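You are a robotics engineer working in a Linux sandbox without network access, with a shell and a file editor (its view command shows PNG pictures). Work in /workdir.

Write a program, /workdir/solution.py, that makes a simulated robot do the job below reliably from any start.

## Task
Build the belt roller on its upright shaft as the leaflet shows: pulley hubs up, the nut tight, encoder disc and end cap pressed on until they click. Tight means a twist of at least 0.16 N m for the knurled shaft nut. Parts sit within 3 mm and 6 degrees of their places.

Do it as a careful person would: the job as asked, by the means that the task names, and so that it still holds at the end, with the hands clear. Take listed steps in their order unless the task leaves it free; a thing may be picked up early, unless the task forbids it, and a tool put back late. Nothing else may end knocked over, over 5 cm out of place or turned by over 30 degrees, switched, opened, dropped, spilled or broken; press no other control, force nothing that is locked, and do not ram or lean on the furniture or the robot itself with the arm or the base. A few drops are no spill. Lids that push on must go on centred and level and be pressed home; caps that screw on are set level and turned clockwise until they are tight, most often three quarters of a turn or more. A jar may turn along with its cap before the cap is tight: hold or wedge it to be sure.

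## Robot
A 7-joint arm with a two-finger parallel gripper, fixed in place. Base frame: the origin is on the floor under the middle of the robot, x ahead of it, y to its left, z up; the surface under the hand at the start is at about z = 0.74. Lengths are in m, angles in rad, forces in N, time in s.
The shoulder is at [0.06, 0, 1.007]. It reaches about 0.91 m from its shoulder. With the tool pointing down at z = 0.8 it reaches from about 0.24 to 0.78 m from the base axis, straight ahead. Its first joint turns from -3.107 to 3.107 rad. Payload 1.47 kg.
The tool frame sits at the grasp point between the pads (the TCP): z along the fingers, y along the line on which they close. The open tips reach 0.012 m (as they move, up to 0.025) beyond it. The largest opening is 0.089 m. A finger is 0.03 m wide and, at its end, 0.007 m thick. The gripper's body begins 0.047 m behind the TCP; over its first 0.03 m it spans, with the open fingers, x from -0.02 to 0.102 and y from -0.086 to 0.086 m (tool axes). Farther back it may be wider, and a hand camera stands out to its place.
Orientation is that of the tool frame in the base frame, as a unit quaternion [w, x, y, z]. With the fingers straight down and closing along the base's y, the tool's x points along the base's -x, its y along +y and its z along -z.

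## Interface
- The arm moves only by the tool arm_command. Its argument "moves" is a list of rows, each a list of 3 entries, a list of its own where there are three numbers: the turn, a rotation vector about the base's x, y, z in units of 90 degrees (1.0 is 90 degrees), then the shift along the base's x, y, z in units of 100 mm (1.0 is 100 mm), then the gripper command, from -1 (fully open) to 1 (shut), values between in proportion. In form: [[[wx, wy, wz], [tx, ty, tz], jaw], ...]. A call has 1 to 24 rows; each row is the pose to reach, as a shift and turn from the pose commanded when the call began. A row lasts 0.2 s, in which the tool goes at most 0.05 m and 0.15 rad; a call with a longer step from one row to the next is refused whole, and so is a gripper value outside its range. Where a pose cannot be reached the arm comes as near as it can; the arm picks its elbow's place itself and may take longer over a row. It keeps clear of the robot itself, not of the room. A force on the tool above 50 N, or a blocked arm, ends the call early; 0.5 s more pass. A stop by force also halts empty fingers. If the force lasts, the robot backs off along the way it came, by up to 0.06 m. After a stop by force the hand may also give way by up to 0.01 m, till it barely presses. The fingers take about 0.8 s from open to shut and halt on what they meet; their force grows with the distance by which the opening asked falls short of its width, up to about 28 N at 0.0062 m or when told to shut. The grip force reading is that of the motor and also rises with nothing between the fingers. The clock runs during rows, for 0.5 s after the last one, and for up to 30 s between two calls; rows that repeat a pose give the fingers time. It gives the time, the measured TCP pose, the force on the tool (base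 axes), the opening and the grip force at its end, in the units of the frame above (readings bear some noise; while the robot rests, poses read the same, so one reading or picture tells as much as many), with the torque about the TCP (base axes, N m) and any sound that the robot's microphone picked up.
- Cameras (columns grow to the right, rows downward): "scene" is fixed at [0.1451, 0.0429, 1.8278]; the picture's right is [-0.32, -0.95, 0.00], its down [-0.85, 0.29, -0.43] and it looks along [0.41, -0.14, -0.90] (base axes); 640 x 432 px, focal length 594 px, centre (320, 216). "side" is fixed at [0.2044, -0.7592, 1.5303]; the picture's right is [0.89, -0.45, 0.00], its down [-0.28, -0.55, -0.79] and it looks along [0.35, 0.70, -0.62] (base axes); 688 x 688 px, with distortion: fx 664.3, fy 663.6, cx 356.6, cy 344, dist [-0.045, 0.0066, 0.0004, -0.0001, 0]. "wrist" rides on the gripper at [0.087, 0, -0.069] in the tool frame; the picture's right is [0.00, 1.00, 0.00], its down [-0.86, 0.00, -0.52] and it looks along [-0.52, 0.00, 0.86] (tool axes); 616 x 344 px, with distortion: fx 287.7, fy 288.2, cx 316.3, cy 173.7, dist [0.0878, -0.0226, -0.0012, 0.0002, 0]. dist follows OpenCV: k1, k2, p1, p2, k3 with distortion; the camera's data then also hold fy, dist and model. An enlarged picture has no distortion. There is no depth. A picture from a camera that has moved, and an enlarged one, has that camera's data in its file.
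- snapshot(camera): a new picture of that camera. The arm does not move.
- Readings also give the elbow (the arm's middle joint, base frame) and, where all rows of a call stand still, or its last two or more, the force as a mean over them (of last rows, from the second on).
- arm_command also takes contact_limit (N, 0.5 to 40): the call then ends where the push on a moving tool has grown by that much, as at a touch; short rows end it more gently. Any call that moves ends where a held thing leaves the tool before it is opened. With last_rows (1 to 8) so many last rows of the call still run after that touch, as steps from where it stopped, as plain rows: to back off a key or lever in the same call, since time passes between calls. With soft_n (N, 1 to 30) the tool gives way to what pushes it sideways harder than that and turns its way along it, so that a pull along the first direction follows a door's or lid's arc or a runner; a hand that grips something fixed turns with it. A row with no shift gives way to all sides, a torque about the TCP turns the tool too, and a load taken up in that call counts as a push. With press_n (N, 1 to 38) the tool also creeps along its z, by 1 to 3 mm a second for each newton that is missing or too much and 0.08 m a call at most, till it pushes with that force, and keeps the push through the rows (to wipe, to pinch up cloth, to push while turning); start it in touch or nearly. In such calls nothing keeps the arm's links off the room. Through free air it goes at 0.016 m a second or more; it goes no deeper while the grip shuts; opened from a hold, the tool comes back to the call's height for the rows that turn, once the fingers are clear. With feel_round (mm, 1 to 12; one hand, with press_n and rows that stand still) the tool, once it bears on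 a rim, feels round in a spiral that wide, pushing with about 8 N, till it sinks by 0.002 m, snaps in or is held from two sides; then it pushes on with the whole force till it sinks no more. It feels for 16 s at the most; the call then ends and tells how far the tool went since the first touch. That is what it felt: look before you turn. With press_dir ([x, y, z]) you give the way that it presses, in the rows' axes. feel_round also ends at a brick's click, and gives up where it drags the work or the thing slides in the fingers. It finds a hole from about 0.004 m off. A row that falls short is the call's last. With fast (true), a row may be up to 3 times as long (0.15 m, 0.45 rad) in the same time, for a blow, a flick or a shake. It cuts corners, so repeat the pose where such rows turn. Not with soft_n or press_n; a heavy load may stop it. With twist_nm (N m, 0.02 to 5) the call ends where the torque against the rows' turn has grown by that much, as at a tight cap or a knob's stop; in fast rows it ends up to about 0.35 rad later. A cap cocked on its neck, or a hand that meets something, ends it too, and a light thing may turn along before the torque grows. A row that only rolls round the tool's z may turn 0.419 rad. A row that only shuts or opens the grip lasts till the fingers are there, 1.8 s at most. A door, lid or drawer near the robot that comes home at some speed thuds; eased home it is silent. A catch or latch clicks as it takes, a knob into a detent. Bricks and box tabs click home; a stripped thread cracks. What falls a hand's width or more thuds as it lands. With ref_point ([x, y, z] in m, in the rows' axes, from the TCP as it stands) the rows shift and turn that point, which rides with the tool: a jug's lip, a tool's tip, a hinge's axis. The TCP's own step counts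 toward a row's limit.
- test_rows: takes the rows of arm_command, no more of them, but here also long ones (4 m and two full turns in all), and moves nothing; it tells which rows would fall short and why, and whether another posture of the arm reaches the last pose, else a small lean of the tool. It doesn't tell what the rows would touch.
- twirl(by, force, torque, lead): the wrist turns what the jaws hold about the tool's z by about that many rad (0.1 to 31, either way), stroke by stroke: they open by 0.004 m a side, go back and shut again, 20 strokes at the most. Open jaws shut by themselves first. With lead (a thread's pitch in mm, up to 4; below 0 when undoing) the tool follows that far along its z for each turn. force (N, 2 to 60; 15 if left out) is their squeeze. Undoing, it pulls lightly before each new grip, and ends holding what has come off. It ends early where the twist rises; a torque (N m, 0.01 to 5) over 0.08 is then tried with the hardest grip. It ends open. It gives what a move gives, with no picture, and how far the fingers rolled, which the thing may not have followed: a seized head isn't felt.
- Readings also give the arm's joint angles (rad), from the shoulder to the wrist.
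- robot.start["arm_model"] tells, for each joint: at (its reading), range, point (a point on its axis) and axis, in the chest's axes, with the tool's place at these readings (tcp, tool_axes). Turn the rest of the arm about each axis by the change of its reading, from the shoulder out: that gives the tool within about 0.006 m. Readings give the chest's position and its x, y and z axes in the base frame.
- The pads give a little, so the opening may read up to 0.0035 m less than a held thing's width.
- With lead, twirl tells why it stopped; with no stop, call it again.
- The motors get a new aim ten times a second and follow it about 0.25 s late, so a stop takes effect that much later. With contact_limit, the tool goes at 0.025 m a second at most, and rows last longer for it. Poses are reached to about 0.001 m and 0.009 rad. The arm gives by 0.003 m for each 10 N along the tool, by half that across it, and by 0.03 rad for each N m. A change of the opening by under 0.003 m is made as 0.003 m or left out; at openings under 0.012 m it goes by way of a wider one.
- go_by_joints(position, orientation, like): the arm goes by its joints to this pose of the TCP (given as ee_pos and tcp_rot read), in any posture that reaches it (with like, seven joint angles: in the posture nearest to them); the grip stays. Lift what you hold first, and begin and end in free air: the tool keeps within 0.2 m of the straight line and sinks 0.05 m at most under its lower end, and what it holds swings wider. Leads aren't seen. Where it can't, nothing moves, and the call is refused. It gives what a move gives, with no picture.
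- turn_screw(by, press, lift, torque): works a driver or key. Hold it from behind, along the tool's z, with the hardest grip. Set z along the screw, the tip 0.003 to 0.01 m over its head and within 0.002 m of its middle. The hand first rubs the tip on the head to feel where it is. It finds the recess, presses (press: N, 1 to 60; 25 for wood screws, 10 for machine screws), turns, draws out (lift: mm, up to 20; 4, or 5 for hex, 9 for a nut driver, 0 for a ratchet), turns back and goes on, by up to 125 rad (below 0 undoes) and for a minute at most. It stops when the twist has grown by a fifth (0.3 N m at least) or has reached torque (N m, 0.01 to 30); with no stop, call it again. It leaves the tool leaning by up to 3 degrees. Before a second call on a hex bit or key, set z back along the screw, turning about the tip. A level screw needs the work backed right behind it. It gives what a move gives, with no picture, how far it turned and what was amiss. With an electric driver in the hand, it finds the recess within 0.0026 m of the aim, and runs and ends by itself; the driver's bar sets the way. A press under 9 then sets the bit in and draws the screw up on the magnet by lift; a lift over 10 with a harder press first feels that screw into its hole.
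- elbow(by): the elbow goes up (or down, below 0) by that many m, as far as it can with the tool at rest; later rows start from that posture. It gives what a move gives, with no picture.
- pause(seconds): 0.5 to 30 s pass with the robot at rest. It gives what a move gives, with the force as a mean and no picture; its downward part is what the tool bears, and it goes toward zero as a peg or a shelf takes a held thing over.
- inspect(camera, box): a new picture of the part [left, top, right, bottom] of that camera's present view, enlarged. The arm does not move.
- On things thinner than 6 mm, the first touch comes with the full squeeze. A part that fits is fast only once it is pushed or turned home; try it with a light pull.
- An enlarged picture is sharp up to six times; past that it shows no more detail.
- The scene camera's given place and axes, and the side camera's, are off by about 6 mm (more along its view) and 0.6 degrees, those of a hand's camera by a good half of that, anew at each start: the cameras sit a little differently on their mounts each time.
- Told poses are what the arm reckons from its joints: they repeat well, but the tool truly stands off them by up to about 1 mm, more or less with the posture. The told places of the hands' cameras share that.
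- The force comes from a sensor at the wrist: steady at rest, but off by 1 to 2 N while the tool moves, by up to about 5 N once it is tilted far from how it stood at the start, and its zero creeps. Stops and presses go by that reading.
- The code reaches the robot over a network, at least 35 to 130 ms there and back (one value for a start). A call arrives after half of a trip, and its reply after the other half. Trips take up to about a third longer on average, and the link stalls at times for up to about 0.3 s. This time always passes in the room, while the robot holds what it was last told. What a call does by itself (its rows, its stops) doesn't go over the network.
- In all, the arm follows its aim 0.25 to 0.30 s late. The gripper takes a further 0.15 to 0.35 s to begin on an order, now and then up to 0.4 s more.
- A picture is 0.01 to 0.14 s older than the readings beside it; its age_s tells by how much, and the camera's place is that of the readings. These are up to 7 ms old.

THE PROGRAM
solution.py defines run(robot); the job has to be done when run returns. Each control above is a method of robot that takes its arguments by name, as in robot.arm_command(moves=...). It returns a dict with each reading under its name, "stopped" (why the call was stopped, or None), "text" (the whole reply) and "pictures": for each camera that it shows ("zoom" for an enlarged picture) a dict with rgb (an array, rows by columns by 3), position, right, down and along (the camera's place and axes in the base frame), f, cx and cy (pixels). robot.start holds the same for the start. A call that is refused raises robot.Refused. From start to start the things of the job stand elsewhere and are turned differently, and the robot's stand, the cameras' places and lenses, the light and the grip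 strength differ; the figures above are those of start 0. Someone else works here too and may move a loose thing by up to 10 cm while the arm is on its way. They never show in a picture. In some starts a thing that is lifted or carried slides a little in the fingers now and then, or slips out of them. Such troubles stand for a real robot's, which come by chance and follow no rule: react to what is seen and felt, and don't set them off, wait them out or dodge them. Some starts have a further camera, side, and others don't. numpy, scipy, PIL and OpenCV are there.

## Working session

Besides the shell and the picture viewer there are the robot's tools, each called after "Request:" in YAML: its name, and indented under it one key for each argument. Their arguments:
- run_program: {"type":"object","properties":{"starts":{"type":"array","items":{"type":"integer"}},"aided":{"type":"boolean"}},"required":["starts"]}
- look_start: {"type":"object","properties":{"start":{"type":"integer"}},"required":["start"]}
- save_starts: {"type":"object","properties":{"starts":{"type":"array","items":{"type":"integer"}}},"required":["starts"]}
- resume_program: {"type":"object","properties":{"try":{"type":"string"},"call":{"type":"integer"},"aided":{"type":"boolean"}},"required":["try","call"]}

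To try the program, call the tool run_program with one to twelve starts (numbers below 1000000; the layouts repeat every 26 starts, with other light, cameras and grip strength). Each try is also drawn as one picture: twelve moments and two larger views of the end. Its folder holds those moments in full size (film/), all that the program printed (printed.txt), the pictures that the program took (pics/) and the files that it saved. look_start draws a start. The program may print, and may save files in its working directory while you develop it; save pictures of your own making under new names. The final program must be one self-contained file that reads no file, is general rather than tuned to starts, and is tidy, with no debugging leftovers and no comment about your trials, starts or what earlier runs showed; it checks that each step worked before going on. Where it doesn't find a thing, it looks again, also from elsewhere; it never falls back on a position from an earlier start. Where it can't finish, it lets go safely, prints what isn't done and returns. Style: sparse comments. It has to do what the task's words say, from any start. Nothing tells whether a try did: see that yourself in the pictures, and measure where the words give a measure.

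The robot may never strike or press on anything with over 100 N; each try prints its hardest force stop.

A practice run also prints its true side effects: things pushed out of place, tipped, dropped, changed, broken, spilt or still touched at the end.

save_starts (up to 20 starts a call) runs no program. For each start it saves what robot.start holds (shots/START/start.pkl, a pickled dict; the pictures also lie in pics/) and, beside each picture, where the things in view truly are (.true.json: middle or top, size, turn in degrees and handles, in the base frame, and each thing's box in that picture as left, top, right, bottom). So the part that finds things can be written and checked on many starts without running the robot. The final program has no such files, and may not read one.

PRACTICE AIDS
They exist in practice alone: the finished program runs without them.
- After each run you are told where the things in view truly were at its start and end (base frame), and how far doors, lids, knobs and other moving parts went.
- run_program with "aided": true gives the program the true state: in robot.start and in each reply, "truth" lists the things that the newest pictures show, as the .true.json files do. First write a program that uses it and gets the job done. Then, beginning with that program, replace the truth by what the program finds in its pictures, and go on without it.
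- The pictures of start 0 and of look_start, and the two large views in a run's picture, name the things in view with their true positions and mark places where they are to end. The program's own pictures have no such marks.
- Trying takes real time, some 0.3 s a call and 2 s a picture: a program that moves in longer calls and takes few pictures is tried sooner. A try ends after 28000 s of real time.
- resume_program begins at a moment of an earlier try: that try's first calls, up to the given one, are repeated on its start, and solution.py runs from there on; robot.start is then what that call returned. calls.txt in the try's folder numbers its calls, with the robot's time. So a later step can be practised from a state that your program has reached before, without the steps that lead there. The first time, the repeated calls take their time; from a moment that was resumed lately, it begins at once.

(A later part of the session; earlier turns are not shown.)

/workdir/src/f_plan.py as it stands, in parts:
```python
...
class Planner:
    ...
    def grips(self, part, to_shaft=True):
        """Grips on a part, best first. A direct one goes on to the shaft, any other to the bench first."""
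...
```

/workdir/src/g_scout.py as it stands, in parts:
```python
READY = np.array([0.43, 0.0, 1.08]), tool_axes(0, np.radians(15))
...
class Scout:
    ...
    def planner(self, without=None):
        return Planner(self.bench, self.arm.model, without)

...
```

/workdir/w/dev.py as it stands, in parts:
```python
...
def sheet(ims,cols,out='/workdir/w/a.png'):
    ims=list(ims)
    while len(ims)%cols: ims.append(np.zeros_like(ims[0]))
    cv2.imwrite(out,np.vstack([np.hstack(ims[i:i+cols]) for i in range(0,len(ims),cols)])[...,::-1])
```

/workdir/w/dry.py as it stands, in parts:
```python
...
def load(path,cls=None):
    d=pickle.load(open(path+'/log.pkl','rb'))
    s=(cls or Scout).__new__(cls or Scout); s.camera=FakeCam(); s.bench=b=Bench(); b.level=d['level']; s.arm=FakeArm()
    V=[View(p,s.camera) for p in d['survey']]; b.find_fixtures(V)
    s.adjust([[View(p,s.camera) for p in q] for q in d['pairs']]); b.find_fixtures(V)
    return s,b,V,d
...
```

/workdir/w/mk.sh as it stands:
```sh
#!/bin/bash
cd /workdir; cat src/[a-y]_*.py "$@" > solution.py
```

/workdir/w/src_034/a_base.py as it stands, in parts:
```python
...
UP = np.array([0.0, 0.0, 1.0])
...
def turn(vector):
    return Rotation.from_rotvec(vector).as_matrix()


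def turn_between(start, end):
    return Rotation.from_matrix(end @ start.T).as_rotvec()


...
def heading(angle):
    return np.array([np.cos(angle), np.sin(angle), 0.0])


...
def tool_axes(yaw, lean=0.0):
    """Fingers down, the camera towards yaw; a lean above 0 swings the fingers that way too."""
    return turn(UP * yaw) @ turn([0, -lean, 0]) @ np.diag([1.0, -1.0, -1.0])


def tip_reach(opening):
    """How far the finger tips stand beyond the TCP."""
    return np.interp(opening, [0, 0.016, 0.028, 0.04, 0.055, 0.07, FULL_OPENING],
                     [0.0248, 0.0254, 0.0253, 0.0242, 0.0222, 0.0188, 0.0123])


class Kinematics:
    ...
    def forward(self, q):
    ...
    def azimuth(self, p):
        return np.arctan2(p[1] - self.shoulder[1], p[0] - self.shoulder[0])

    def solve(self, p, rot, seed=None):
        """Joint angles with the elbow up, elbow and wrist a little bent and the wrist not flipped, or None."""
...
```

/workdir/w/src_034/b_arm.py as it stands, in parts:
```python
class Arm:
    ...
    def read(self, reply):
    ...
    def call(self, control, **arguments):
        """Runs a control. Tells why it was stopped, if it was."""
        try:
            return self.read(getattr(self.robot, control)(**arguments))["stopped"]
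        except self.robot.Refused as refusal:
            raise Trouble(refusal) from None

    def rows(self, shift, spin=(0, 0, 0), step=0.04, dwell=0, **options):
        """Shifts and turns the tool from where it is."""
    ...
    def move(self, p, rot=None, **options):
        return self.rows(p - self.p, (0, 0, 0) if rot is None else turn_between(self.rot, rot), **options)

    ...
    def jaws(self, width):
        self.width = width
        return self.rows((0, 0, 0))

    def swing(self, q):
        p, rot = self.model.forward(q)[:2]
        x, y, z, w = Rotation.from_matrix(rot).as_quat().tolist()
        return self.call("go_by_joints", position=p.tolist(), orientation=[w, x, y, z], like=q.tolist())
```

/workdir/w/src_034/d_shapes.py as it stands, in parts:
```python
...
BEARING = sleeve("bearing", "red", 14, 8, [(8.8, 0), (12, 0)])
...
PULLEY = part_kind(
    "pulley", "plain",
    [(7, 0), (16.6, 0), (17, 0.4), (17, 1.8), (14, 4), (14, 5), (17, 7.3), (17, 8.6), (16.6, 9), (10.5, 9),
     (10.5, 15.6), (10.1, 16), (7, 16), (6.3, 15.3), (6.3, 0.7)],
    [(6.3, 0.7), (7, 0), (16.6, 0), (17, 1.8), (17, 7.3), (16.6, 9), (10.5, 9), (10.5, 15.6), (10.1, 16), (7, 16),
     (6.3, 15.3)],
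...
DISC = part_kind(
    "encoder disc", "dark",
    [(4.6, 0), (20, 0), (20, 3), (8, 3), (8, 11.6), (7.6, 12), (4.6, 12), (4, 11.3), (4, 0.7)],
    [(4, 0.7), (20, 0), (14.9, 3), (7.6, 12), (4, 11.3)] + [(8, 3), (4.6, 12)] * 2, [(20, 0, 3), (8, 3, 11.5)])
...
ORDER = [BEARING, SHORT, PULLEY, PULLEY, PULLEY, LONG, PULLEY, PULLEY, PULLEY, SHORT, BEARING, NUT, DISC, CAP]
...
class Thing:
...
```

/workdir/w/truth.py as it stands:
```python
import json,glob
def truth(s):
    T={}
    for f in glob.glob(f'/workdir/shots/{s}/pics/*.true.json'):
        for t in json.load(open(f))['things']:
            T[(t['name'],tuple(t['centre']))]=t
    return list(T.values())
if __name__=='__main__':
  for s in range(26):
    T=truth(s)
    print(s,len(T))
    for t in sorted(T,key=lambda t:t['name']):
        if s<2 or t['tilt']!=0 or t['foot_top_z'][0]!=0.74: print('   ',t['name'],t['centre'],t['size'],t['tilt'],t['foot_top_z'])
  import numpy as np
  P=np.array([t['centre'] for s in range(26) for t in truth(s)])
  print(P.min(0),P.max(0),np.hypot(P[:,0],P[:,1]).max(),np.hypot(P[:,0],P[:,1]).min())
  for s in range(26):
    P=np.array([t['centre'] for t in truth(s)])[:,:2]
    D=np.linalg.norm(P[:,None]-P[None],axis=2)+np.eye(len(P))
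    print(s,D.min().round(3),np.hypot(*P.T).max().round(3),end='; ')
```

```bash
cd /workdir && cat > w/t36.py <<'E'
exec(open('w/dev.py').read())
np.set_printoptions(precision=2)
L,am,cp,ca=pickle.load(open('runs/037_start27/ik.pkl','rb'))
K=Kinematics({'arm_model':am,'chest position':cp,'chest axes':ca})
def follow(q,p0,r0,p,rot,W=np.ones(7),pull=None):
    sp=turn_between(r0,rot); n=int(np.ceil(max(np.linalg.norm(p-p0)/0.04,np.linalg.norm(sp)/0.12,1)))*2
    q=q.copy()
    for f in np.arange(1,n+1)/n:
        for it in range(2):
            tcp,tool,pts,ax=K.forward(q)
            e=np.r_[p0+f*(p-p0)-tcp,0.3*turn_between(tool,turn(f*sp)@r0)]
            J=np.vstack([np.cross(ax,tcp-pts).T,0.3*ax.T]); ease=np.zeros(7) if pull is None else pull(q)
            q+=ease+(J*W).T@np.linalg.solve((J*W)@J.T+1e-6*np.eye(6),e-J@ease)
    return q
if __name__=='__main__':
  for p0,r0,q0,p,rot,p1,r1,q1,stop in L[:52]:
    q=follow(q0,p0,r0,p1,r1)
    print(stop or '',q0[2].round(2),'->',q1,'pred',q[[0,2,4]],'err',(q-q1)[2].round(2))
E
OMP_NUM_THREADS=1 python w/t36.py
```

```text
 -0.0 -> [ 0.25  0.18  0.3   1.7  -0.07  1.    0.05] pred [ 0.25  0.3  -0.07] err 0.0
 0.3 -> [ 0.19  0.17  0.25  1.59 -0.04  1.37  0.03] pred [ 0.19  0.25 -0.04] err 0.0
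 0.25 -> [-0.02  0.16  0.07  1.69 -0.01  1.03  0.01] pred [-0.02  0.07 -0.01] err 0.0
 0.06 -> [-0.27  0.05 -0.19  1.8   0.01  1.05 -0.01] pred [-0.28 -0.18  0.01] err 0.0
 -0.19 -> [-0.27 -0.06 -0.18  2.04 -0.02  0.61  0.02] pred [-0.27 -0.18 -0.03] err -0.0
rest -0.18 -> [-0.27 -0.06 -0.18  2.04 -0.02  0.61  0.02] pred [-0.27 -0.18 -0.03] err -0.0
 -0.18 -> [-0.02 -0.34  0.03  2.42  0.03  0.31 -0.02] pred [-0.02  0.03  0.03] err -0.0
 0.03 -> [ 0.14  0.28  0.22  1.51 -0.07  1.19  0.04] pred [ 0.13  0.23 -0.07] err 0.01
 0.22 -> [ 0.23 -0.43  0.27  2.29  0.18  0.85 -0.14] pred [0.23 0.27 0.18] err 0.0
 0.27 -> [-0.08 -0.65  0.05  2.5   0.05  0.76 -0.04] pred [-0.09  0.05  0.05] err 0.0
 0.05 -> [ 0.2  -0.89  0.12  2.79  0.18  0.44 -0.12] pred [0.2  0.12 0.18] err 0.0
rest 0.12 -> [ 0.2  -0.89  0.11  2.79  0.18  0.44 -0.12] pred [0.2  0.11 0.18] err -0.0
 0.11 -> [-0.22 -0.1  -0.07  2.19 -0.    0.3  -0.  ] pred [-0.23 -0.06  0.  ] err 0.01
 -0.07 -> [ 0.22 -0.38  0.26  2.27  0.13  0.96 -0.1 ] pred [0.21 0.27 0.14] err 0.01
 0.26 -> [-0.22  0.26 -0.17  1.54  0.05  1.12 -0.03] pred [-0.22 -0.16  0.05] err 0.01
 -0.17 -> [-0.26 -0.18 -0.22  2.23 -0.08  0.43  0.05] pred [-0.26 -0.22 -0.08] err -0.0
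 0.0 -> [ 0.23 -0.17 -0.35  2.19  0.47  0.47 -0.74] pred [ 0.23 -0.35  0.47] err -0.0
 -0.35 -> [ 0.33 -0.1  -0.35  1.94  0.19  1.26 -1.43] pred [ 0.33 -0.35  0.19] err -0.01
 -0.35 -> [-0.01 -0.21 -0.67  2.17  0.47  0.73 -1.1 ] pred [ 0.01 -0.68  0.47] err -0.01
 -0.66 -> [-0.07 -0.54 -0.18  2.4   0.11  0.9  -0.51] pred [-0.07 -0.18  0.11] err 0.0
 -0.18 -> [ 0.07  0.07  0.39  1.81 -0.22  0.91  0.5 ] pred [ 0.05  0.4  -0.22] err 0.01
rest 0.39 -> [ 0.07  0.07  0.39  1.81 -0.22  0.91  0.5 ] pred [ 0.06  0.39 -0.22] err -0.0
 0.39 -> [-0.37  0.01 -0.07  1.87 -0.2   1.04  0.71] pred [-0.39 -0.05 -0.2 ] err 0.02
 -0.07 -> [ 0.33 -0.43 -0.37  2.33  0.53  0.81 -1.17] pred [ 0.32 -0.36  0.54] err 0.01
 -0.37 -> [ 0.31  0.09 -0.29  1.76  0.33  0.93 -0.72] pred [ 0.32 -0.3   0.33] err -0.01
 -0.29 -> [ 0.03 -0.5   0.15  2.37 -0.39  1.1   1.28] pred [ 0.05  0.13 -0.4 ] err -0.02
 0.15 -> [-0.09  0.37 -0.18  1.31  0.09  1.34 -0.12] pred [-0.08 -0.2   0.09] err -0.01
rest -0.18 -> [-0.09  0.37 -0.18  1.31  0.09  1.33 -0.11] pred [-0.09 -0.18  0.09] err -0.0
 -0.18 -> [-0.14  0.64  0.01  0.92  0.08  1.51 -0.94] pred [-0.13  0.    0.09] err -0.01
 0.01 -> [ 0.14  0.13 -0.36  1.87 -0.76  0.75  1.3 ] pred [ 0.14 -0.36 -0.76] err -0.01
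 -0.36 -> [ 0.32 -0.4  -0.15  2.37 -1.06  0.99  1.64] pred [ 0.29 -0.13 -1.05] err 0.02
 -0.15 -> [ 0.33  0.16 -0.49  1.69 -0.04  0.99  0.33] pred [ 0.35 -0.51 -0.03] err -0.02
 0.0 -> [-0.27  0.44 -0.54  1.28  0.48  1.46 -1.48] pred [-0.26 -0.55  0.49] err -0.02
 -0.54 -> [ 0.19  0.39 -0.35  1.32  0.15  1.44 -1.14] pred [ 0.22 -0.39  0.16] err -0.04
 -0.35 -> [ 0.46  0.06  0.    1.85  0.56  1.03 -1.32] pred [ 0.5  -0.04  0.57] err -0.04
 0.0 -> [ 0.34  0.48 -0.31  1.16  0.15  1.49 -0.76] pred [ 0.3  -0.24  0.12] err 0.07
 -0.31 -> [ 0.44 -0.01 -0.53  1.82 -0.19  1.24  1.1 ] pred [ 0.48 -0.57 -0.19] err -0.04
rest -0.53 -> [ 0.44 -0.01 -0.53  1.82 -0.19  1.24  1.1 ] pred [ 0.44 -0.53 -0.19] err 0.0
 -0.53 -> [ 0.8  -0.44 -0.94  2.34 -0.28  0.33 -0.14] pred [ 0.77 -0.91 -0.23] err 0.03
 -0.94 -> [ 2.27 -0.44 -1.97  1.56 -0.3   1.21 -0.54] pred [ 2.28 -1.98 -0.29] err -0.01
 -1.97 -> [ 1.68 -0.44 -0.99  2.14 -0.07  0.88 -0.68] pred [ 1.66 -0.97 -0.06] err 0.01
 -0.99 -> [ 1.47 -0.48 -1.84  1.76 -0.35  0.79 -0.28] pred [ 1.47 -1.84 -0.35] err -0.0
 -1.84 -> [ 1.25 -0.02 -0.61  1.87 -0.02  1.16 -0.01] pred [ 1.29 -0.65 -0.02] err -0.04
rest -0.61 -> [ 1.25 -0.02 -0.61  1.87 -0.02  1.16 -0.01] pred [ 1.25 -0.61 -0.02] err -0.0
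 -0.61 -> [ 1.18 -1.08 -1.15  2.32 -0.22  0.97 -1.05] pred [ 1.15 -1.14 -0.16] err 0.01
 -1.15 -> [ 2.76 -0.72 -2.06  1.   -0.61  1.7  -0.85] pred [ 2.76 -2.06 -0.61] err -0.01
 -2.06 -> [ 0.76 -0.67 -0.81  2.27 -0.5   1.16  0.15] pred [ 0.69 -0.76 -0.45] err 0.04
 -0.8 -> [ 0.83 -0.87 -1.06  2.35 -0.61  0.81 -0.24] pred [ 0.84 -1.06 -0.62] err -0.0
 0.0 -> [-0.24  0.   -0.28  2.28  0.    0.79 -0.  ] pred [-0.25 -0.28  0.  ] err 0.0
 -0.28 -> [-0.27  0.05 -0.3   2.3   0.03  0.7  -0.02] pred [-0.27 -0.31  0.03] err -0.0
 -0.3 -> [-0.15 -0.65 -0.1   2.84 -0.1   0.72  0.08] pred [-0.15 -0.1  -0.1 ] err -0.0
 -0.1 -> [-0.3   0.1  -0.35  2.28  0.06  0.65 -0.04] pred [-0.3  -0.35  0.06] err -0.0
```

```bash
cd /workdir && cat > w/t37.py <<'E'
import re,glob,numpy as np
for f in sorted(glob.glob('runs/03[0245]_*/trace.txt')):
    L=[l for l in open(f)]; st=[]
    for i,l in enumerate(L):
        m=re.search(r'study ([a-z ]+) \[([^\]]+)\]',l)
        if m: st.append((i,m[1],np.array(m[2].split(),float)))
    for i,l in enumerate(L):
        if 'TROUBLE in pick' in l and ('shut' in l or 'moved' in l):
            _,k,p=[s for s in st if s[0]<i][-1]
            before=[s[2] for s in st if s[0]<i and s[1]==k]
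            new=[s[2] for s in st if s[0]>i and s[1]==k and np.linalg.norm(s[2]-p)<0.105 and min(np.linalg.norm(s[2]-b) for b in before)>0.01]
            D=lambda p:round(float(np.hypot(p[0]-.06,p[1])),3)
            print(f[5:17],k,p[:2].round(3),D(p),'->',*([new[0][:2].round(3),D(new[0]),np.linalg.norm(new[0]-p).round(3)] if new else ['?']))
E
python w/t37.py; python - <<'E'
import sys; sys.path.insert(0,'/workdir/w')
from truth import truth
import numpy as np
D=np.array([np.hypot(t['centre'][0]-.06,t['centre'][1]) for s in range(26) for t in truth(s)])
print(np.histogram(D,[0,.6,.7,.75,.78,.8,.82,.84,.86,.9]))
for s in range(26): print(s,[(t['name'].split()[-1],round(float(np.hypot(t['centre'][0]-.06,t['centre'][1])),3)) for t in truth(s) if np.hypot(t['centre'][0]-.06,t['centre'][1])>.78],end='; ')
E
```

```text
032_start138 short spacer [ 0.523 -0.139] 0.483 -> [ 0.558 -0.063] 0.502 0.083
032_start140 pulley [0.576 0.372] 0.636 -> ?
032_start141 long spacer [ 0.549 -0.233] 0.542 -> ?
034_start144 short spacer [ 0.478 -0.216] 0.47 -> [ 0.404 -0.159] 0.379 0.093
034_start146 pulley [0.512 0.024] 0.453 -> [ 0.537 -0.065] 0.481 0.093
035_start149 pulley [0.681 0.311] 0.695 -> [0.646 0.36 ] 0.688 0.06
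035_start150 pulley [0.824 0.27 ] 0.81 -> ?
035_start152 pulley [0.793 0.377] 0.824 -> [0.833 0.447] 0.893 0.081
035_start153 long spacer [ 0.551 -0.036] 0.493 -> [0.497 0.044] 0.439 0.097
035_start174 bearing [ 0.637 -0.156] 0.597 -> [ 0.579 -0.197] 0.555 0.071
(array([218,  84,  33,  10,   4,   9,   3,   2,   1]), array([0.  , 0.6 , 0.7 , 0.75, 0.78, 0.8 , 0.82, 0.84, 0.86, 0.9 ]))
0 []; 1 [('bearing', 0.809)]; 2 []; 3 []; 4 []; 5 []; 6 [('pulley', 0.816)]; 7 [('pulley', 0.803)]; 8 []; 9 [('pulley', 0.786)]; 10 []; 11 [('pulley', 0.802), ('pulley', 0.808)]; 12 []; 13 []; 14 [('pulley', 0.803)]; 15 [('pulley', 0.835)]; 16 []; 17 [('pulley', 0.786), ('pulley', 0.83)]; 18 [('pulley', 0.865)]; 19 [('pulley', 0.855), ('pulley', 0.801)]; 20 [('pulley', 0.809)]; 21 [('pulley', 0.802), ('pulley', 0.788), ('disc', 0.856)]; 22 [('pulley', 0.823)]; 23 []; 24 [('cap', 0.781)]; 25 []; 
```

```bash
cd /workdir && cat > w/t38.py <<'E'
exec(open('w/dry.py').read())
s,b,V,d=load('runs/035_start152')
b.stack=ORDER[:8]
for kind in (PULLEY,DISC,BEARING):
 for az in (0.52,0.32):
  for D in np.arange(0.85,0.90,0.005):
    part=Thing(kind,np.array([0.06,0,b.level+kind.height/2])+D*heading(az),np.eye(3)); b.parts=[part]
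    g=next(s.planner(part).grips(part),None)
    if g is None: print(kind.name,az,'fails at',round(D,3),'last',last); break
    last=(round(g.cost,1),g.width,g.rot[:,2].round(2),g.held.p,s.arm.model.solve(g.p,g.rot).round(2))
E
OMP_NUM_THREADS=1 python w/t38.py
```

```text
pulley 0.52 fails at 0.875 last (3.3, 0.021, array([ 0.87,  0.  , -0.5 ]), array([-0.0172,  0.    ,  0.0261]), array([ 0.77,  1.48, -0.57,  0.65, -0.65,  0.35,  1.48]))
pulley 0.32 fails at 0.87 last (3.3, 0.021, array([ 0.84, -0.22, -0.5 ]), array([-0.0172,  0.    ,  0.0261]), array([ 0.57,  1.48, -0.53,  0.64, -0.7 ,  0.44,  1.53]))
encoder disc 0.52 fails at 0.875 last (2.6, 0.016, array([ 0.87,  0.  , -0.5 ]), array([-0.0146,  0.    ,  0.0246]), array([ 0.76,  1.5 , -0.57,  0.63, -0.65,  0.36,  1.48]))
encoder disc 0.32 fails at 0.87 last (2.6, 0.016, array([ 0.84, -0.22, -0.5 ]), array([-0.0146,  0.    ,  0.0246]), array([ 0.57,  1.5 , -0.53,  0.61, -0.7 ,  0.45,  1.53]))
bearing 0.52 fails at 0.875 last (3.2, 0.028, array([ 0.87,  0.  , -0.5 ]), array([-0.0135,  0.    ,  0.0239]), array([ 0.75,  1.52, -0.57,  0.61, -0.65,  0.37,  1.48]))
bearing 0.32 fails at 0.875 last (21.5, 0.028, array([ 0.61,  0.35, -0.71]), array([0.0135, 0.    , 0.0239]), array([0.26, 1.5 , 0.16, 0.53, 0.18, 0.36, 2.68]))
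```

```bash
cd /workdir && cat > w/e22.py <<'E'


def run(robot):
    np.set_printoptions(precision=4,suppress=True,linewidth=200)
    a=Arm(robot); part=np.array([0.913,0.282,0.748]); az=a.model.azimuth(part); out=heading(az)
    a.rows(UP*0.1-0.1*out); a.jaws(0)
    rot=tool_axes(az,np.radians(45)); a.swing(a.model.solve(part-0.15*out+0.15*UP,rot))
    corner=np.array([-0.0155,0,tip_reach(0)])
    def rep(n,stop): 
        c=a.p+a.rot@corner; print(n,'D',round(np.hypot(c[0]-.06,c[1]),4),'z',c[2].round(4),'side',((c-part)@heading(az+np.pi/2)).round(4),'lean',np.degrees(np.arccos(-a.rot[2,2])).round(1),a.q.round(2),a.force,stop)
    for lean in (48,54,60):
        rot=tool_axes(az,np.radians(lean))
        for D in (0.85,0.875,0.885,0.89,0.895,0.9):
            goal=np.array([0.06,0,0.768])+D*out
            try: rep((lean,D),a.move(goal-rot@corner,rot,dwell=2))
            except Trouble as e: print(lean,D,e)
        print(a.reply['text'][-500:] if lean==54 else '')
E
w/mk.sh w/e22.py
```

```text
(no output)
```

Request:
resume_program:
  try: "035_start150"
  call: 394

```text
start 150: the program crashed; ended at 607 s after 2 calls; force stops 0; side effects: none; picture: runs/038_start150/film.png
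truly, at the start (base frame, m): ball bearing middle [0.487, -0.097, 0.744], turned -145.0 degrees; short spacer middle [0.521, 0.013, 0.745], turned -6.0 degrees; belt pulley middle [0.498, 0.283, 0.748], turned -9.0 degrees; belt pulley middle [0.582, 0.178, 0.756], turned 156.0 degrees; belt pulley middle [0.783, 0.089, 0.748], turned 134.0 degrees; long spacer middle [0.667, -0.137, 0.759], turned -22.0 degrees; belt pulley middle [0.583, 0.112, 0.756], turned -24.0 degrees; belt pulley middle [0.642, 0.176, 0.756], turned -53.0 degrees; belt pulley middle [0.823, 0.27, 0.748], turned -64.0 degrees; short spacer middle [0.549, -0.343, 0.745], turned 81.0 degrees; ball bearing middle [0.74, -0.08, 0.744], turned 149.0 degrees; knurled shaft nut middle [0.484, -0.164, 0.746], turned 32.0 degrees; encoder disc middle [0.583, 0.003, 0.746], turned -76.0 degrees; shaft end cap middle [0.663, -0.397, 0.747], turned -81.0 degrees
truly, at the end (base frame, m): ball bearing middle [0.685, -0.005, 0.778], turned -132.0 degrees; short spacer middle [0.521, 0.013, 0.745], turned -6.0 degrees; belt pulley middle [0.498, 0.283, 0.748], turned -9.0 degrees; belt pulley middle [0.582, 0.178, 0.756], turned 156.0 degrees; belt pulley middle [0.783, 0.089, 0.748], turned 134.0 degrees; long spacer middle [0.667, -0.137, 0.759], turned -22.0 degrees; belt pulley middle [0.583, 0.112, 0.756], turned -24.0 degrees; belt pulley middle [0.642, 0.176, 0.756], turned -53.0 degrees; belt pulley middle [0.913, 0.282, 0.748], turned -60.0 degrees; short spacer middle [0.685, -0.005, 0.787], turned 9.0 degrees; ball bearing middle [0.74, -0.08, 0.744], turned 149.0 degrees; knurled shaft nut middle [0.484, -0.164, 0.746], turned 32.0 degrees; encoder disc middle [0.583, 0.003, 0.746], turned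 -76.0 degrees; shaft end cap middle [0.663, -0.397, 0.747], turned -81.0 degrees; pulley board middle [0.636, 0.196, 0.747], turned -91.0 degrees
Traceback (most recent call last):
  File "solution.py", line 1549, in run
    rot=tool_axes(az,np.radians(45)); a.swing(a.model.solve(part-0.15*out+0.15*UP,rot))
                                      ~~~~~~~^^^^^^^^^^^^^^^^^^^^^^^^^^^^^^^^^^^^^^^^^^
  File "solution.py", line 166, in swing
    p, rot = self.model.forward(q)[:2]
             ~~~~~~~~~~~~~~~~~~^^^
  File "solution.py", line 76, in forward
    for point, axis, step in zip(self.points, self.axes, turn(self.axes * (q - self.rest)[:, None])):
                                                                           ~~^~~~~~~~~~~
TypeError: unsupported operand type(s) for -: 'NoneType' and 'float'
```

```bash
cd /workdir && sed -i 's/rot=tool_axes(az,np.radians(45)); a.swing/rot=tool_axes(az,np.radians(25)); a.swing/; s/part-0.15\*out+0.15\*UP/part-0.15*out+0.1*UP/' w/e22.py && w/mk.sh w/e22.py
```

```text
(no output)
```

Request:
resume_program:
  try: "035_start150"
  call: 394

```text
start 150: the program ran to its end; ended at 629 s after 21 calls; force stops 0; side effects: none; picture: runs/039_start150/film.png
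truly, at the start (base frame, m): ball bearing middle [0.487, -0.097, 0.744], turned -145.0 degrees; short spacer middle [0.521, 0.013, 0.745], turned -6.0 degrees; belt pulley middle [0.498, 0.283, 0.748], turned -9.0 degrees; belt pulley middle [0.582, 0.178, 0.756], turned 156.0 degrees; belt pulley middle [0.783, 0.089, 0.748], turned 134.0 degrees; long spacer middle [0.667, -0.137, 0.759], turned -22.0 degrees; belt pulley middle [0.583, 0.112, 0.756], turned -24.0 degrees; belt pulley middle [0.642, 0.176, 0.756], turned -53.0 degrees; belt pulley middle [0.823, 0.27, 0.748], turned -64.0 degrees; short spacer middle [0.549, -0.343, 0.745], turned 81.0 degrees; ball bearing middle [0.74, -0.08, 0.744], turned 149.0 degrees; knurled shaft nut middle [0.484, -0.164, 0.746], turned 32.0 degrees; encoder disc middle [0.583, 0.003, 0.746], turned -76.0 degrees; shaft end cap middle [0.663, -0.397, 0.747], turned -81.0 degrees
truly, at the end (base frame, m): ball bearing middle [0.685, -0.005, 0.778], turned -132.0 degrees; short spacer middle [0.521, 0.013, 0.745], turned -6.0 degrees; belt pulley middle [0.498, 0.283, 0.748], turned -9.0 degrees; belt pulley middle [0.582, 0.178, 0.756], turned 156.0 degrees; belt pulley middle [0.783, 0.089, 0.748], turned 134.0 degrees; long spacer middle [0.667, -0.137, 0.759], turned -22.0 degrees; belt pulley middle [0.583, 0.112, 0.756], turned -24.0 degrees; belt pulley middle [0.642, 0.176, 0.756], turned -53.0 degrees; belt pulley middle [0.913, 0.282, 0.748], turned -60.0 degrees; short spacer middle [0.685, -0.005, 0.787], turned 9.0 degrees; ball bearing middle [0.74, -0.08, 0.744], turned 149.0 degrees; knurled shaft nut middle [0.484, -0.164, 0.746], turned 32.0 degrees; encoder disc middle [0.583, 0.003, 0.746], turned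 -76.0 degrees; shaft end cap middle [0.663, -0.397, 0.747], turned -81.0 degrees; pulley board middle [0.636, 0.196, 0.747], turned -91.0 degrees
.875 z 0.768 side 0.0009 lean 47.9 [ 0.32  1.38 -0.    0.71 -0.01  0.21  0.01] [0.31 0.17 0.12] None
(48, 0.885) D 0.8832 z 0.7681 side -0.0004 lean 48.1 [ 0.33  1.55 -0.05  0.4   0.08  0.35 -0.03] [-0.13 -0.02  0.28] None
(48, 0.89) D 0.883 z 0.768 side -0.0004 lean 48.1 [ 0.33  1.55 -0.05  0.4   0.08  0.35 -0.03] [-0.3  0.   0.2] None
(48, 0.895) D 0.883 z 0.768 side -0.0004 lean 48.1 [ 0.33  1.55 -0.05  0.4   0.08  0.35 -0.03] [-0.2  0.1  0.1] None
(48, 0.9) D 0.883 z 0.768 side -0.0004 lean 48.1 [ 0.33  1.55 -0.05  0.4   0.08  0.35 -0.03] [-0.2  0.1  0.2] None

(54, 0.85) D 0.8502 z 0.7683 side -0.0001 lean 54.0 [ 0.34  1.22 -0.01  1.11  0.12 -0.13 -0.1 ] [-0.5   0.16  0.4 ] None
(54, 0.875) D 0.875 z 0.7682 side 0.0003 lean 54.2 [ 0.33  1.36 -0.    0.85  0.11 -0.01 -0.09] [ 0.24  0.21 -0.02] None
(54, 0.885) D 0.8851 z 0.7676 side -0.0 lean 54.0 [ 0.34  1.45 -0.03  0.67  0.1   0.08 -0.07] [0.25 0.04 0.12] None
(54, 0.89) D 0.8895 z 0.7684 side -0.0003 lean 54.0 [ 0.34  1.52 -0.06  0.54  0.1   0.14 -0.04] [-0.03 -0.11  0.05] None
(54, 0.895) D 0.8908 z 0.768 side -0.0003 lean 53.8 [ 0.33  1.63 -0.06  0.33  0.09  0.24 -0.02] [ 0.1  0.2 -0.2] None
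(54, 0.9) D 0.8908 z 0.7679 side -0.0002 lean 54.0 [ 0.33  1.63 -0.06  0.33  0.09  0.24 -0.02] [ 0.1  0.3 -0.1] None
0.1]
moment: [-0.03, -0.01, -0.05]
opening: 0.0
grasp_force: 20.6
joint angles: [0.332, 1.632, -0.061, 0.328, 0.089, 0.241, -0.021]
elbow: [0.335, 0.0911, 0.9372]
out of reach, approached as far as the arm can: row 1 (row 1: the arm is stretched; short by 0.009 m and 0.0 rad)
joints allow a turn about the tool's z of: [3.142, -3.142]
chest position: [0.0, -0.0, 1.0069]
chest axes: [[1.0, 0.0, 0.0], [0.0, 1.0, 0.0], [0.0, 0.0, 1.0]]
hardest press of base, trunk or arm so far: 33 N
stops so far: 1
(60, 0.85) D 0.8505 z 0.7687 side 0.0005 lean 59.8 [ 0.32  1.25 -0.    1.14 -0.   -0.29  0.01] [-0.55 -0.33  0.08] None
(60, 0.875) D 0.8747 z 0.7672 side -0.0002 lean 60.2 [ 0.32  1.37 -0.01  0.9  -0.   -0.18  0.01] [0.3  0.14 0.  ] None
(60, 0.885) D 0.8849 z 0.7685 side -0.0005 lean 60.2 [ 0.32  1.44 -0.    0.76 -0.   -0.11  0.01] [0.39 0.07 0.02] None
(60, 0.89) D 0.8899 z 0.7684 side -0.0001 lean 59.8 [ 0.31  1.49  0.03  0.66 -0.02 -0.06 -0.01] [0.15 0.11 0.17] None
(60, 0.895) D 0.8947 z 0.7675 side 0.0009 lean 59.8 [ 0.32  1.6  -0.    0.47 -0.    0.03  0.01] [-0.04  0.05  0.12] None
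(60, 0.9) D 0.8947 z 0.7675 side 0.0008 lean 59.8 [ 0.32  1.6   0.    0.47 -0.    0.03  0.01] [ 0.  -0.2  0.2] None
```

View /workdir/runs/036_start150/side.png

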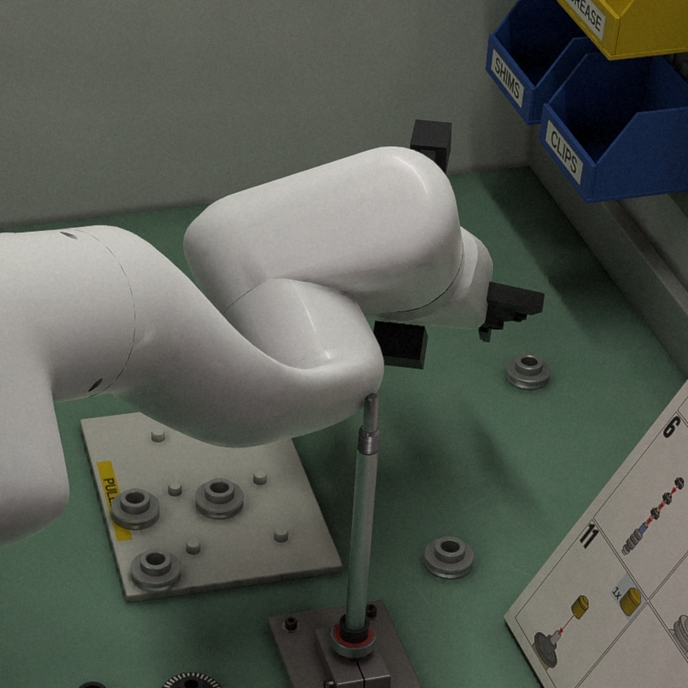

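View /workdir/runs/036_start150/scene.png

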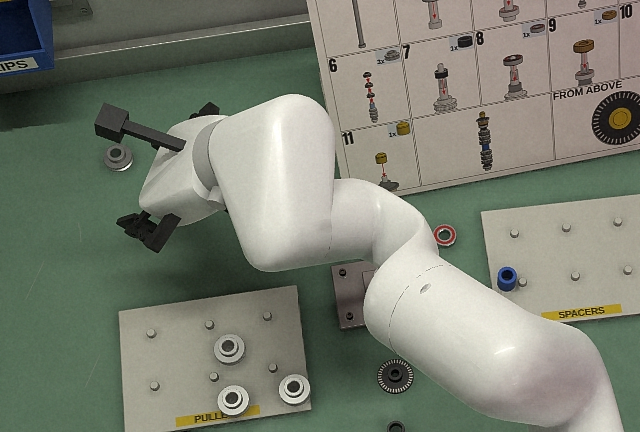

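```bash
cd /workdir && ls runs/036_start150/pics | tail; cat > w/t39.py <<'E'
exec(open('w/dev.py').read())
S=pickle.load(open('shots/20/start.pkl','rb')); K=Kinematics(S)
q=np.array([-0.421, 1.213, 1.012, 1.253, -0.367, 0.56, -0.942])
tcp,rot,J,A=K.forward(q); J=J+np.array([0.7957, 0.2228, 0.8591])-tcp
print(tcp,A[4],A[5],A[6],rot[:,2])
tip=np.array([0.6853,-0.0049,0.9657]); d=tip-J[5]; print('tip in wrist frame',d@A[4],d@A[5],d@np.cross(A[4],A[5]))
sph=[]
exec(open('w/links.py').read())
ims=[]
for f in sorted(glob.glob('runs/036_start150/pics/*zoom*.json'))[-2:]:
    c=json.load(open(f)); im=cv2.imread(f[:-5]+'.png')[...,::-1].copy(); ax=np.array([c[k] for k in('right','down','along')])
    for p,r in sph+[(tip,0.004)]:
        v=ax@(p-c['position']); cv2.circle(im,(int(c['cx']+c['f']*v[0]/v[2]),int(c['cy']+c['f']*v[1]/v[2])),int(c['f']*r/np.linalg.norm(v)),(255,0,255),1,cv2.LINE_AA)
    ims.append(cv2.copyMakeBorder(im,0,688-im.shape[0],0,688-im.shape[1],0))
sheet(ims,2)
E
cat > w/links.py <<'E'
for a,sd,r in [(0,0,.045),(0,-.03,.045),(0,-.06,.045),(-.04,-.055,.045),(-.08,-.04,.045),(-.12,-.02,.045),(-.16,0,.045),(-.22,0,.045),(-.28,0,.045),(-.34,0,.045)]:
    sph.append((J[5]+a*A[4]+sd*A[5],r))
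for z in (-0.25,-0.2,-0.16): sph.append((tcp+rot[:,2]*z+(J[6]-tcp-rot[:,2]*((J[6]-tcp)@rot[:,2])),.045))
sph.append((J[3],.05))
E
python w/t39.py
```

```text
436_zoom.json
436_zoom.png
439_side.json
439_side.png
440_zoom.json
440_zoom.png
441_scene.json
441_scene.png
442_zoom.json
442_zoom.png
[0.7972 0.2227 0.8574] [ 0.7574  0.5433 -0.3623] [-0.2841  0.7737  0.5662] [ 0.3295  0.6334 -0.7002] [ 0.3295  0.6334 -0.7002]
tip in wrist frame 0.0035669806137661655 -0.08444355893326673 0.02151098818604634
```

View /workdir/w/a.png

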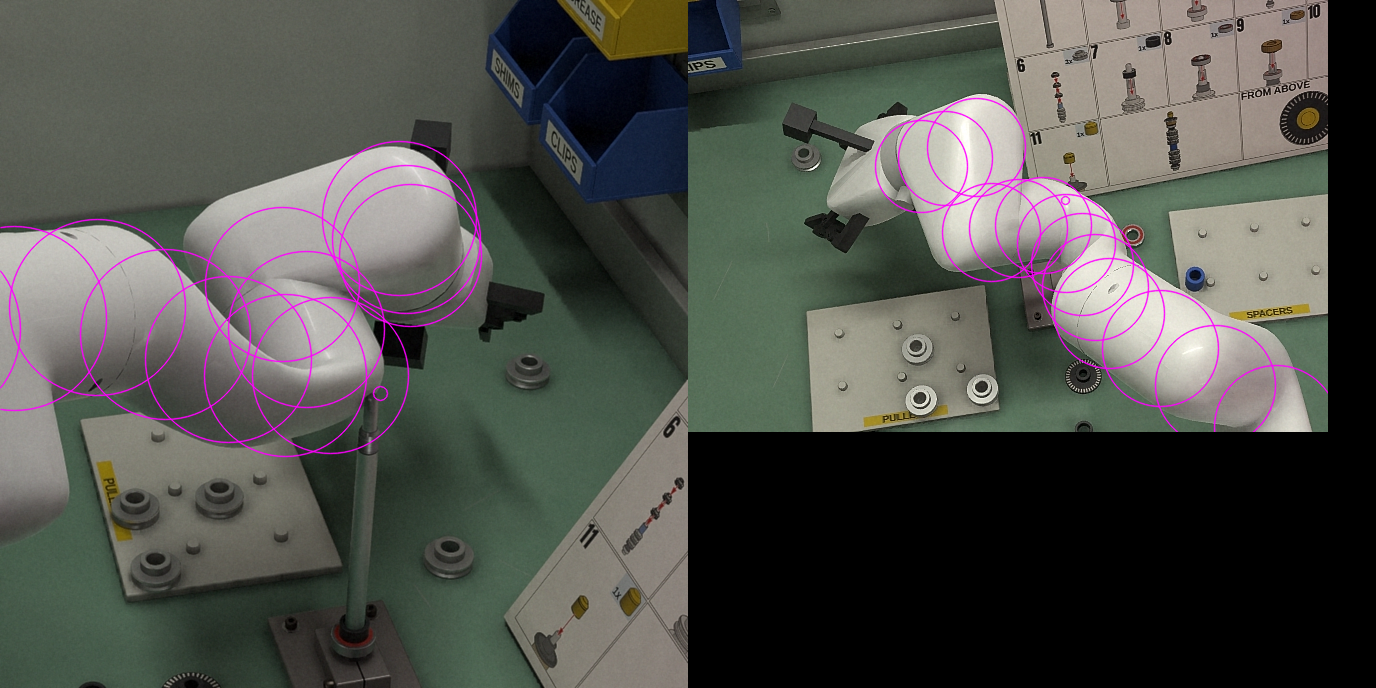

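```bash
cd /workdir && cat > w/e21.py <<'E'


def run(robot):
    import pickle
    a=Arm(robot); rng=np.random.default_rng(2); L=[]
    for rep in range(6):
        a.swing(a.model.solve(*READY))
        if rep>=3: a.move(np.array([0.6,0.3,1.08]),tool_axes(0.4,0.3)); a.move(np.array([0.75,0.3,0.88]),tool_axes(0.4,0.5))
        for k in range(12):
            for _ in range(200):
                p=rng.uniform([0.42,-0.33,1.04],[0.72,0.33,1.08]); 
                if rep>=3: p=rng.uniform([0.68,0.28,0.82],[0.83,0.38,0.88])
                rot=tool_axes(a.model.azimuth(p)+rng.uniform(-1.3,1.3)*(1 if rep<3 else 0.3),rng.uniform(0,1.1) if rep<3 else rng.uniform(0.5,1.1))
                q=a.model.solve(p,rot)
                if (q is not None or rep>=3 and np.linalg.norm(p-.247*rot[:,2]-.076*rot[:,0]-a.model.shoulder)<0.645) and np.linalg.norm(turn_between(a.rot,rot))<2: break
            p0,r0,q0=a.p,a.rot,a.q
            stop=a.move(p,rot,dwell=1)
            L.append((p0,r0,q0,p,rot,a.p,a.rot,a.q,stop))
            if k%2==1:
                p0,r0,q0=a.p,a.rot,a.q
                try: a.call('elbow',by=0.15)
                except Trouble as e: print('refused',e)
                L.append((p0,r0,q0,p0,r0,a.p,a.rot,a.q,'elbow'))
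                if rep in (0,3) and k<6: print([l for l in a.reply['text'].splitlines() if 'elbow' in l])
        if rep>=3: a.move(np.array([0.6,0.3,1.08]),tool_axes(0.4,0.3))
        a.move(*READY)
    pickle.dump((L,robot.start['arm_model'],robot.start['chest position'],robot.start['chest axes']),open('ik.pkl','wb'))
    print([l[-1] for l in L if l[-1] and l[-1]!='elbow'],a.reply['text'][-100:])
E
w/mk.sh w/e21.py
```

```text
(no output)
```

Request:
run_program:
  starts: [27]

```text
start 27: the program ran to its end; ended at 264 s after 129 calls; force stops 0; side effects: none; picture: runs/040_start27/film.png
truly, at the start (base frame, m): ball bearing middle [0.621, -0.017, 0.744], turned 19.0 degrees; short spacer middle [0.764, -0.089, 0.745], turned 128.0 degrees; belt pulley middle [0.6, -0.123, 0.748], turned -14.0 degrees; belt pulley middle [0.564, -0.037, 0.748], turned 113.0 degrees; belt pulley middle [0.532, -0.1, 0.748], turned -86.0 degrees; long spacer middle [0.662, -0.396, 0.751], turned -91.0 degrees; belt pulley middle [0.571, 0.25, 0.748], turned 145.0 degrees; belt pulley middle [0.802, 0.135, 0.748], turned -21.0 degrees; belt pulley middle [0.709, 0.064, 0.756], turned 78.0 degrees; short spacer middle [0.573, -0.196, 0.745], turned -60.0 degrees; ball bearing middle [0.729, -0.455, 0.744], turned -135.0 degrees; knurled shaft nut middle [0.679, -0.146, 0.746], turned -177.0 degrees; encoder disc middle [0.747, -0.017, 0.746], turned -137.0 degrees; shaft end cap middle [0.544, -0.269, 0.747], turned -16.0 degrees
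truly, at the end (base frame, m): ball bearing middle [0.621, -0.017, 0.744], turned 19.0 degrees; short spacer middle [0.764, -0.089, 0.745], turned 128.0 degrees; belt pulley middle [0.6, -0.123, 0.748], turned -14.0 degrees; belt pulley middle [0.564, -0.037, 0.748], turned 113.0 degrees; belt pulley middle [0.532, -0.1, 0.748], turned -86.0 degrees; long spacer middle [0.662, -0.396, 0.751], turned -91.0 degrees; belt pulley middle [0.571, 0.25, 0.748], turned 145.0 degrees; belt pulley middle [0.802, 0.135, 0.748], turned -21.0 degrees; belt pulley middle [0.709, 0.064, 0.756], turned 78.0 degrees; short spacer middle [0.573, -0.196, 0.745], turned -60.0 degrees; ball bearing middle [0.729, -0.455, 0.744], turned -135.0 degrees; knurled shaft nut middle [0.679, -0.146, 0.746], turned -177.0 degrees; encoder disc middle [0.747, -0.017, 0.746], turned -137.0 degrees; shaft end cap middle [0.544, -0.269, 0.747], turned -16.0 degrees
['elbow: [0.1381, -0.031, 1.2929]']
['elbow: [0.224, 0.0411, 1.252]']
['elbow: [0.2699, -0.017, 1.2171]']
['elbow: [0.2761, 0.11, 1.179]']
['elbow: [0.259, 0.18, 1.1371]']
['elbow: [0.2488, 0.129, 1.1971]']
[] est position: [-0.0, 0.0001, 1.0069]
chest axes: [[1.0, 0.0, 0.0], [0.0, 1.0, 0.0], [0.0, 0.0, 1.0]]
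```

```bash
cd /workdir && cat > w/t40.py <<'E'
src=open('w/t36.py').read().replace('037_','040_'); exec(src[:src.index("if __name__")])
def lift(q):
    p,rot=K.forward(q)[:2]
    for n in range(40):
        tcp,tool,pts,ax=K.forward(q)
        J=np.vstack([np.cross(ax,tcp-pts).T,0.3*ax.T]); free=np.linalg.svd(J)[2][-1]
        rise=np.cross(ax[:3],pts[3]-pts[:3])[:,2]@free[:3]
        if abs(rise)<0.006: break
        q=follow(q+0.08*np.sign(rise)*free,p,rot,p,rot)
    return q
def side(q):
    J=K.forward(q)[2]; return (J[3]-J[0])@heading(K.azimuth(J[5])+np.pi/2)
for i,(p0,r0,q0,p,rot,p1,r1,q1,stop) in enumerate(L):
    q=lift(q0) if stop=='elbow' else follow(q0,p0,r0,p1,r1)
    e=np.abs(K.forward(q)[2]-K.forward(q1)[2]).max()
    if stop=='elbow' and i<60 or np.abs(q-q1).max()>0.12: print(i,stop or '',q0[[1,2,4,5]],'->',q1[[1,2,4,5]],'pred',q[[1,2,4,5]],'err %.3f'%e,'side %.3f %.3f'%(side(q0),side(q1)),'dz %.3f'%(K.forward(q1)[2][3,2]-K.forward(q0)[2][3,2]),'tcp %.1f'%(1000*np.linalg.norm(p1-p)))
E
OMP_NUM_THREADS=1 python w/t40.py
```

```text
2 elbow [ 0.12  0.42 -0.83  0.69] -> [ 0.11  0.42 -0.82  0.69] pred [ 0.12  0.42 -0.83  0.69] err 0.001 side -0.012 -0.011 dz 0.000 tcp 0.6
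5 elbow [ 0.49  0.81 -0.45  1.31] -> [ 0.45  0.66 -0.36  1.29] pred [ 0.4   0.28 -0.18  1.26] err 0.029 side -0.055 -0.043 dz 0.004 tcp 0.5
8 elbow [ 0.62  0.31 -0.28  1.57] -> [ 0.62  0.31 -0.28  1.57] pred [ 0.6   0.13 -0.17  1.56] err 0.017 side -0.017 -0.017 dz 0.000 tcp 0.4
11 elbow [-0.08  0.42 -0.    1.31] -> [-0.08  0.42 -0.    1.31] pred [-0.08  0.42 -0.    1.31] err 0.001 side 0.009 0.009 dz -0.000 tcp 0.1
14 elbow [ 0.49  0.28 -0.2   1.3 ] -> [ 0.49  0.28 -0.2   1.3 ] pred [ 0.48  0.22 -0.17  1.3 ] err 0.005 side -0.018 -0.018 dz 0.000 tcp 0.7
17 elbow [ 0.2   0.01 -0.05  0.42] -> [ 0.2   0.01 -0.05  0.42] pred [ 0.2   0.01 -0.05  0.42] err 0.001 side -0.000 -0.000 dz 0.000 tcp 0.3
20 elbow [0.05 0.12 0.52 0.67] -> [0.05 0.12 0.52 0.67] pred [0.05 0.12 0.52 0.67] err 0.001 side -0.001 -0.001 dz 0.000 tcp 0.2
23 elbow [ 0.56 -0.07 -0.38  1.37] -> [ 0.56 -0.07 -0.38  1.37] pred [ 0.56 -0.07 -0.38  1.37] err 0.001 side 0.004 0.004 dz 0.000 tcp 0.7
26 elbow [-0.3   0.05 -1.28  0.59] -> [-0.3   0.05 -1.28  0.59] pred [-0.3   0.05 -1.28  0.59] err 0.001 side 0.004 0.004 dz 0.000 tcp 0.2
29 elbow [ 0.37 -0.56  0.6   1.15] -> [ 0.37 -0.56  0.6   1.15] pred [ 0.33 -0.27  0.48  1.11] err 0.025 side 0.036 0.036 dz 0.000 tcp 0.3
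32 elbow [-0.21 -1.26 -0.13  1.16] -> [-0.1  -1.01  0.01  1.15] pred [-0.13 -1.1  -0.02  1.15] err 0.006 side -0.054 -0.024 dz 0.005 tcp 0.3
35 elbow [ 0.2   0.14 -0.66  0.51] -> [ 0.2   0.14 -0.66  0.5 ] pred [ 0.2   0.14 -0.66  0.51] err 0.000 side -0.006 -0.006 dz 0.000 tcp 0.2
38 elbow [ 0.2  -0.05 -0.34  0.55] -> [ 0.19 -0.05 -0.34  0.55] pred [ 0.2  -0.05 -0.34  0.55] err 0.001 side 0.002 0.002 dz 0.000 tcp 0.7
41 elbow [0.46 0.78 0.46 0.66] -> [0.41 0.58 0.59 0.7 ] pred [0.38 0.35 0.72 0.75] err 0.022 side -0.062 -0.044 dz 0.005 tcp 0.8
44 elbow [-0.02 -0.03  0.11  1.01] -> [-0.01 -0.04  0.11  1.01] pred [-0.02 -0.03  0.11  1.01] err 0.001 side -0.000 -0.000 dz -0.000 tcp 0.6
47 elbow [-0.23  0.5  -0.01  1.26] -> [-0.23  0.5  -0.01  1.26] pred [-0.23  0.5  -0.01  1.26] err 0.000 side 0.034 0.034 dz 0.000 tcp 0.5
50 elbow [-0.11 -0.35 -0.    0.68] -> [-0.11 -0.35 -0.    0.68] pred [-0.11 -0.35 -0.    0.68] err 0.001 side -0.011 -0.011 dz 0.000 tcp 0.1
53 elbow [ 0.55 -0.44  0.13  1.34] -> [ 0.55 -0.44  0.13  1.34] pred [ 0.52 -0.2  -0.    1.33] err 0.023 side 0.030 0.029 dz 0.000 tcp 0.4
56 elbow [ 0.78  0.05 -0.35  0.32] -> [ 0.78  0.05 -0.35  0.32] pred [ 0.78  0.05 -0.35  0.32] err 0.000 side -0.006 -0.006 dz 0.000 tcp 0.4
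59 elbow [ 0.95 -0.42  0.33 -0.38] -> [ 0.96 -0.42  0.33 -0.38] pred [ 0.95 -0.39  0.38 -0.39] err 0.004 side 0.064 0.064 dz -0.000 tcp 0.3
74 elbow [ 1.07  0.62 -0.57  0.44] -> [ 1.    0.41 -0.22  0.39] pred [0.96 0.13 0.25 0.39] err 0.044 side -0.064 -0.043 dz 0.014 tcp 1.1
77 elbow [ 0.78  0.5  -0.21 -0.  ] -> [ 0.75  0.46  0.17 -0.  ] pred [0.72 0.3  0.74 0.05] err 0.031 side -0.065 -0.058 dz 0.006 tcp 0.9
83 elbow [ 1.29 -0.69  0.53  0.5 ] -> [ 1.29 -0.69  0.53  0.5 ] pred [ 1.19 -0.18 -0.26  0.46] err 0.057 side 0.044 0.044 dz 0.000 tcp 0.1
92 elbow [ 1.11  0.62 -0.71  0.29] -> [1.   0.27 0.07 0.21] pred [0.99 0.18 0.26 0.22] err 0.015 side -0.066 -0.030 dz 0.025 tcp 0.1
95 elbow [ 1.16  0.69 -0.16 -0.25] -> [ 1.17  0.36 -1.23 -0.29] pred [ 1.16  0.69 -0.16 -0.25] err 0.069 side -0.099 -0.043 dz -0.009 tcp 2.0
98 elbow [ 0.85  0.28 -1.77  0.45] -> [ 0.85  0.28 -1.77  0.45] pred [ 0.83  0.1  -1.69  0.37] err 0.023 side -0.032 -0.032 dz 0.000 tcp 0.1
101 elbow [ 1.21  0.8  -0.99  0.53] -> [ 1.04  0.2  -0.1   0.35] pred [1.03 0.11 0.05 0.35] err 0.013 side -0.068 -0.019 dz 0.035 tcp 1.5
104 elbow [ 0.89  0.43 -0.09 -0.03] -> [ 0.86  0.38  0.37 -0.01] pred [0.85 0.32 0.63 0.01] err 0.014 side -0.059 -0.051 dz 0.006 tcp 0.7
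```

```bash
cd /workdir && cat > w/e22.py <<'E'


def run(robot):
    np.set_printoptions(precision=4,suppress=True,linewidth=200)
    a=Arm(robot); part=np.array([0.913,0.282,0.748]); az=a.model.azimuth(part); out=heading(az)
    a.rows(UP*0.1-0.1*out); a.jaws(0)
    rot=tool_axes(az,np.radians(25)); a.swing(a.model.solve(part-0.15*out+0.1*UP,rot))
    corner=np.array([-0.0155,0,tip_reach(0)])
    def rep(n,stop): 
        c=a.p+a.rot@corner; print(n,'D',round(np.hypot(c[0]-.06,c[1]),4),'z',c[2].round(4),'side',((c-part)@heading(az+np.pi/2)).round(4),'lean',np.degrees(np.arccos(-a.rot[2,2])).round(1),a.q.round(2),a.force,stop)
    rot=tool_axes(az,np.radians(62)); p=part+0.008*UP-0.0075*out-rot@corner
    rep('near',a.move(p+0.03*UP-0.02*out,rot,dwell=1))
    rep('over',a.move(p+0.004*UP,rot,dwell=2))
    rep('touch',a.rows(-0.008*UP,step=0.001,contact_limit=3))
    cv2.imwrite('w0.png',robot.inspect(camera='wrist',box=[200,120,430,250])['pictures']['zoom']['rgb'][...,::-1])
    for k in range(5): rep('drag',a.rows(-0.008*out-0.0004*UP*(a.force[2]<2.5),step=0.003,dwell=2))
    rep('up',a.rows(0.04*UP,dwell=1))
    robot.snapshot(camera='wrist')
E
w/mk.sh w/e22.py
```

```text
(no output)
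```

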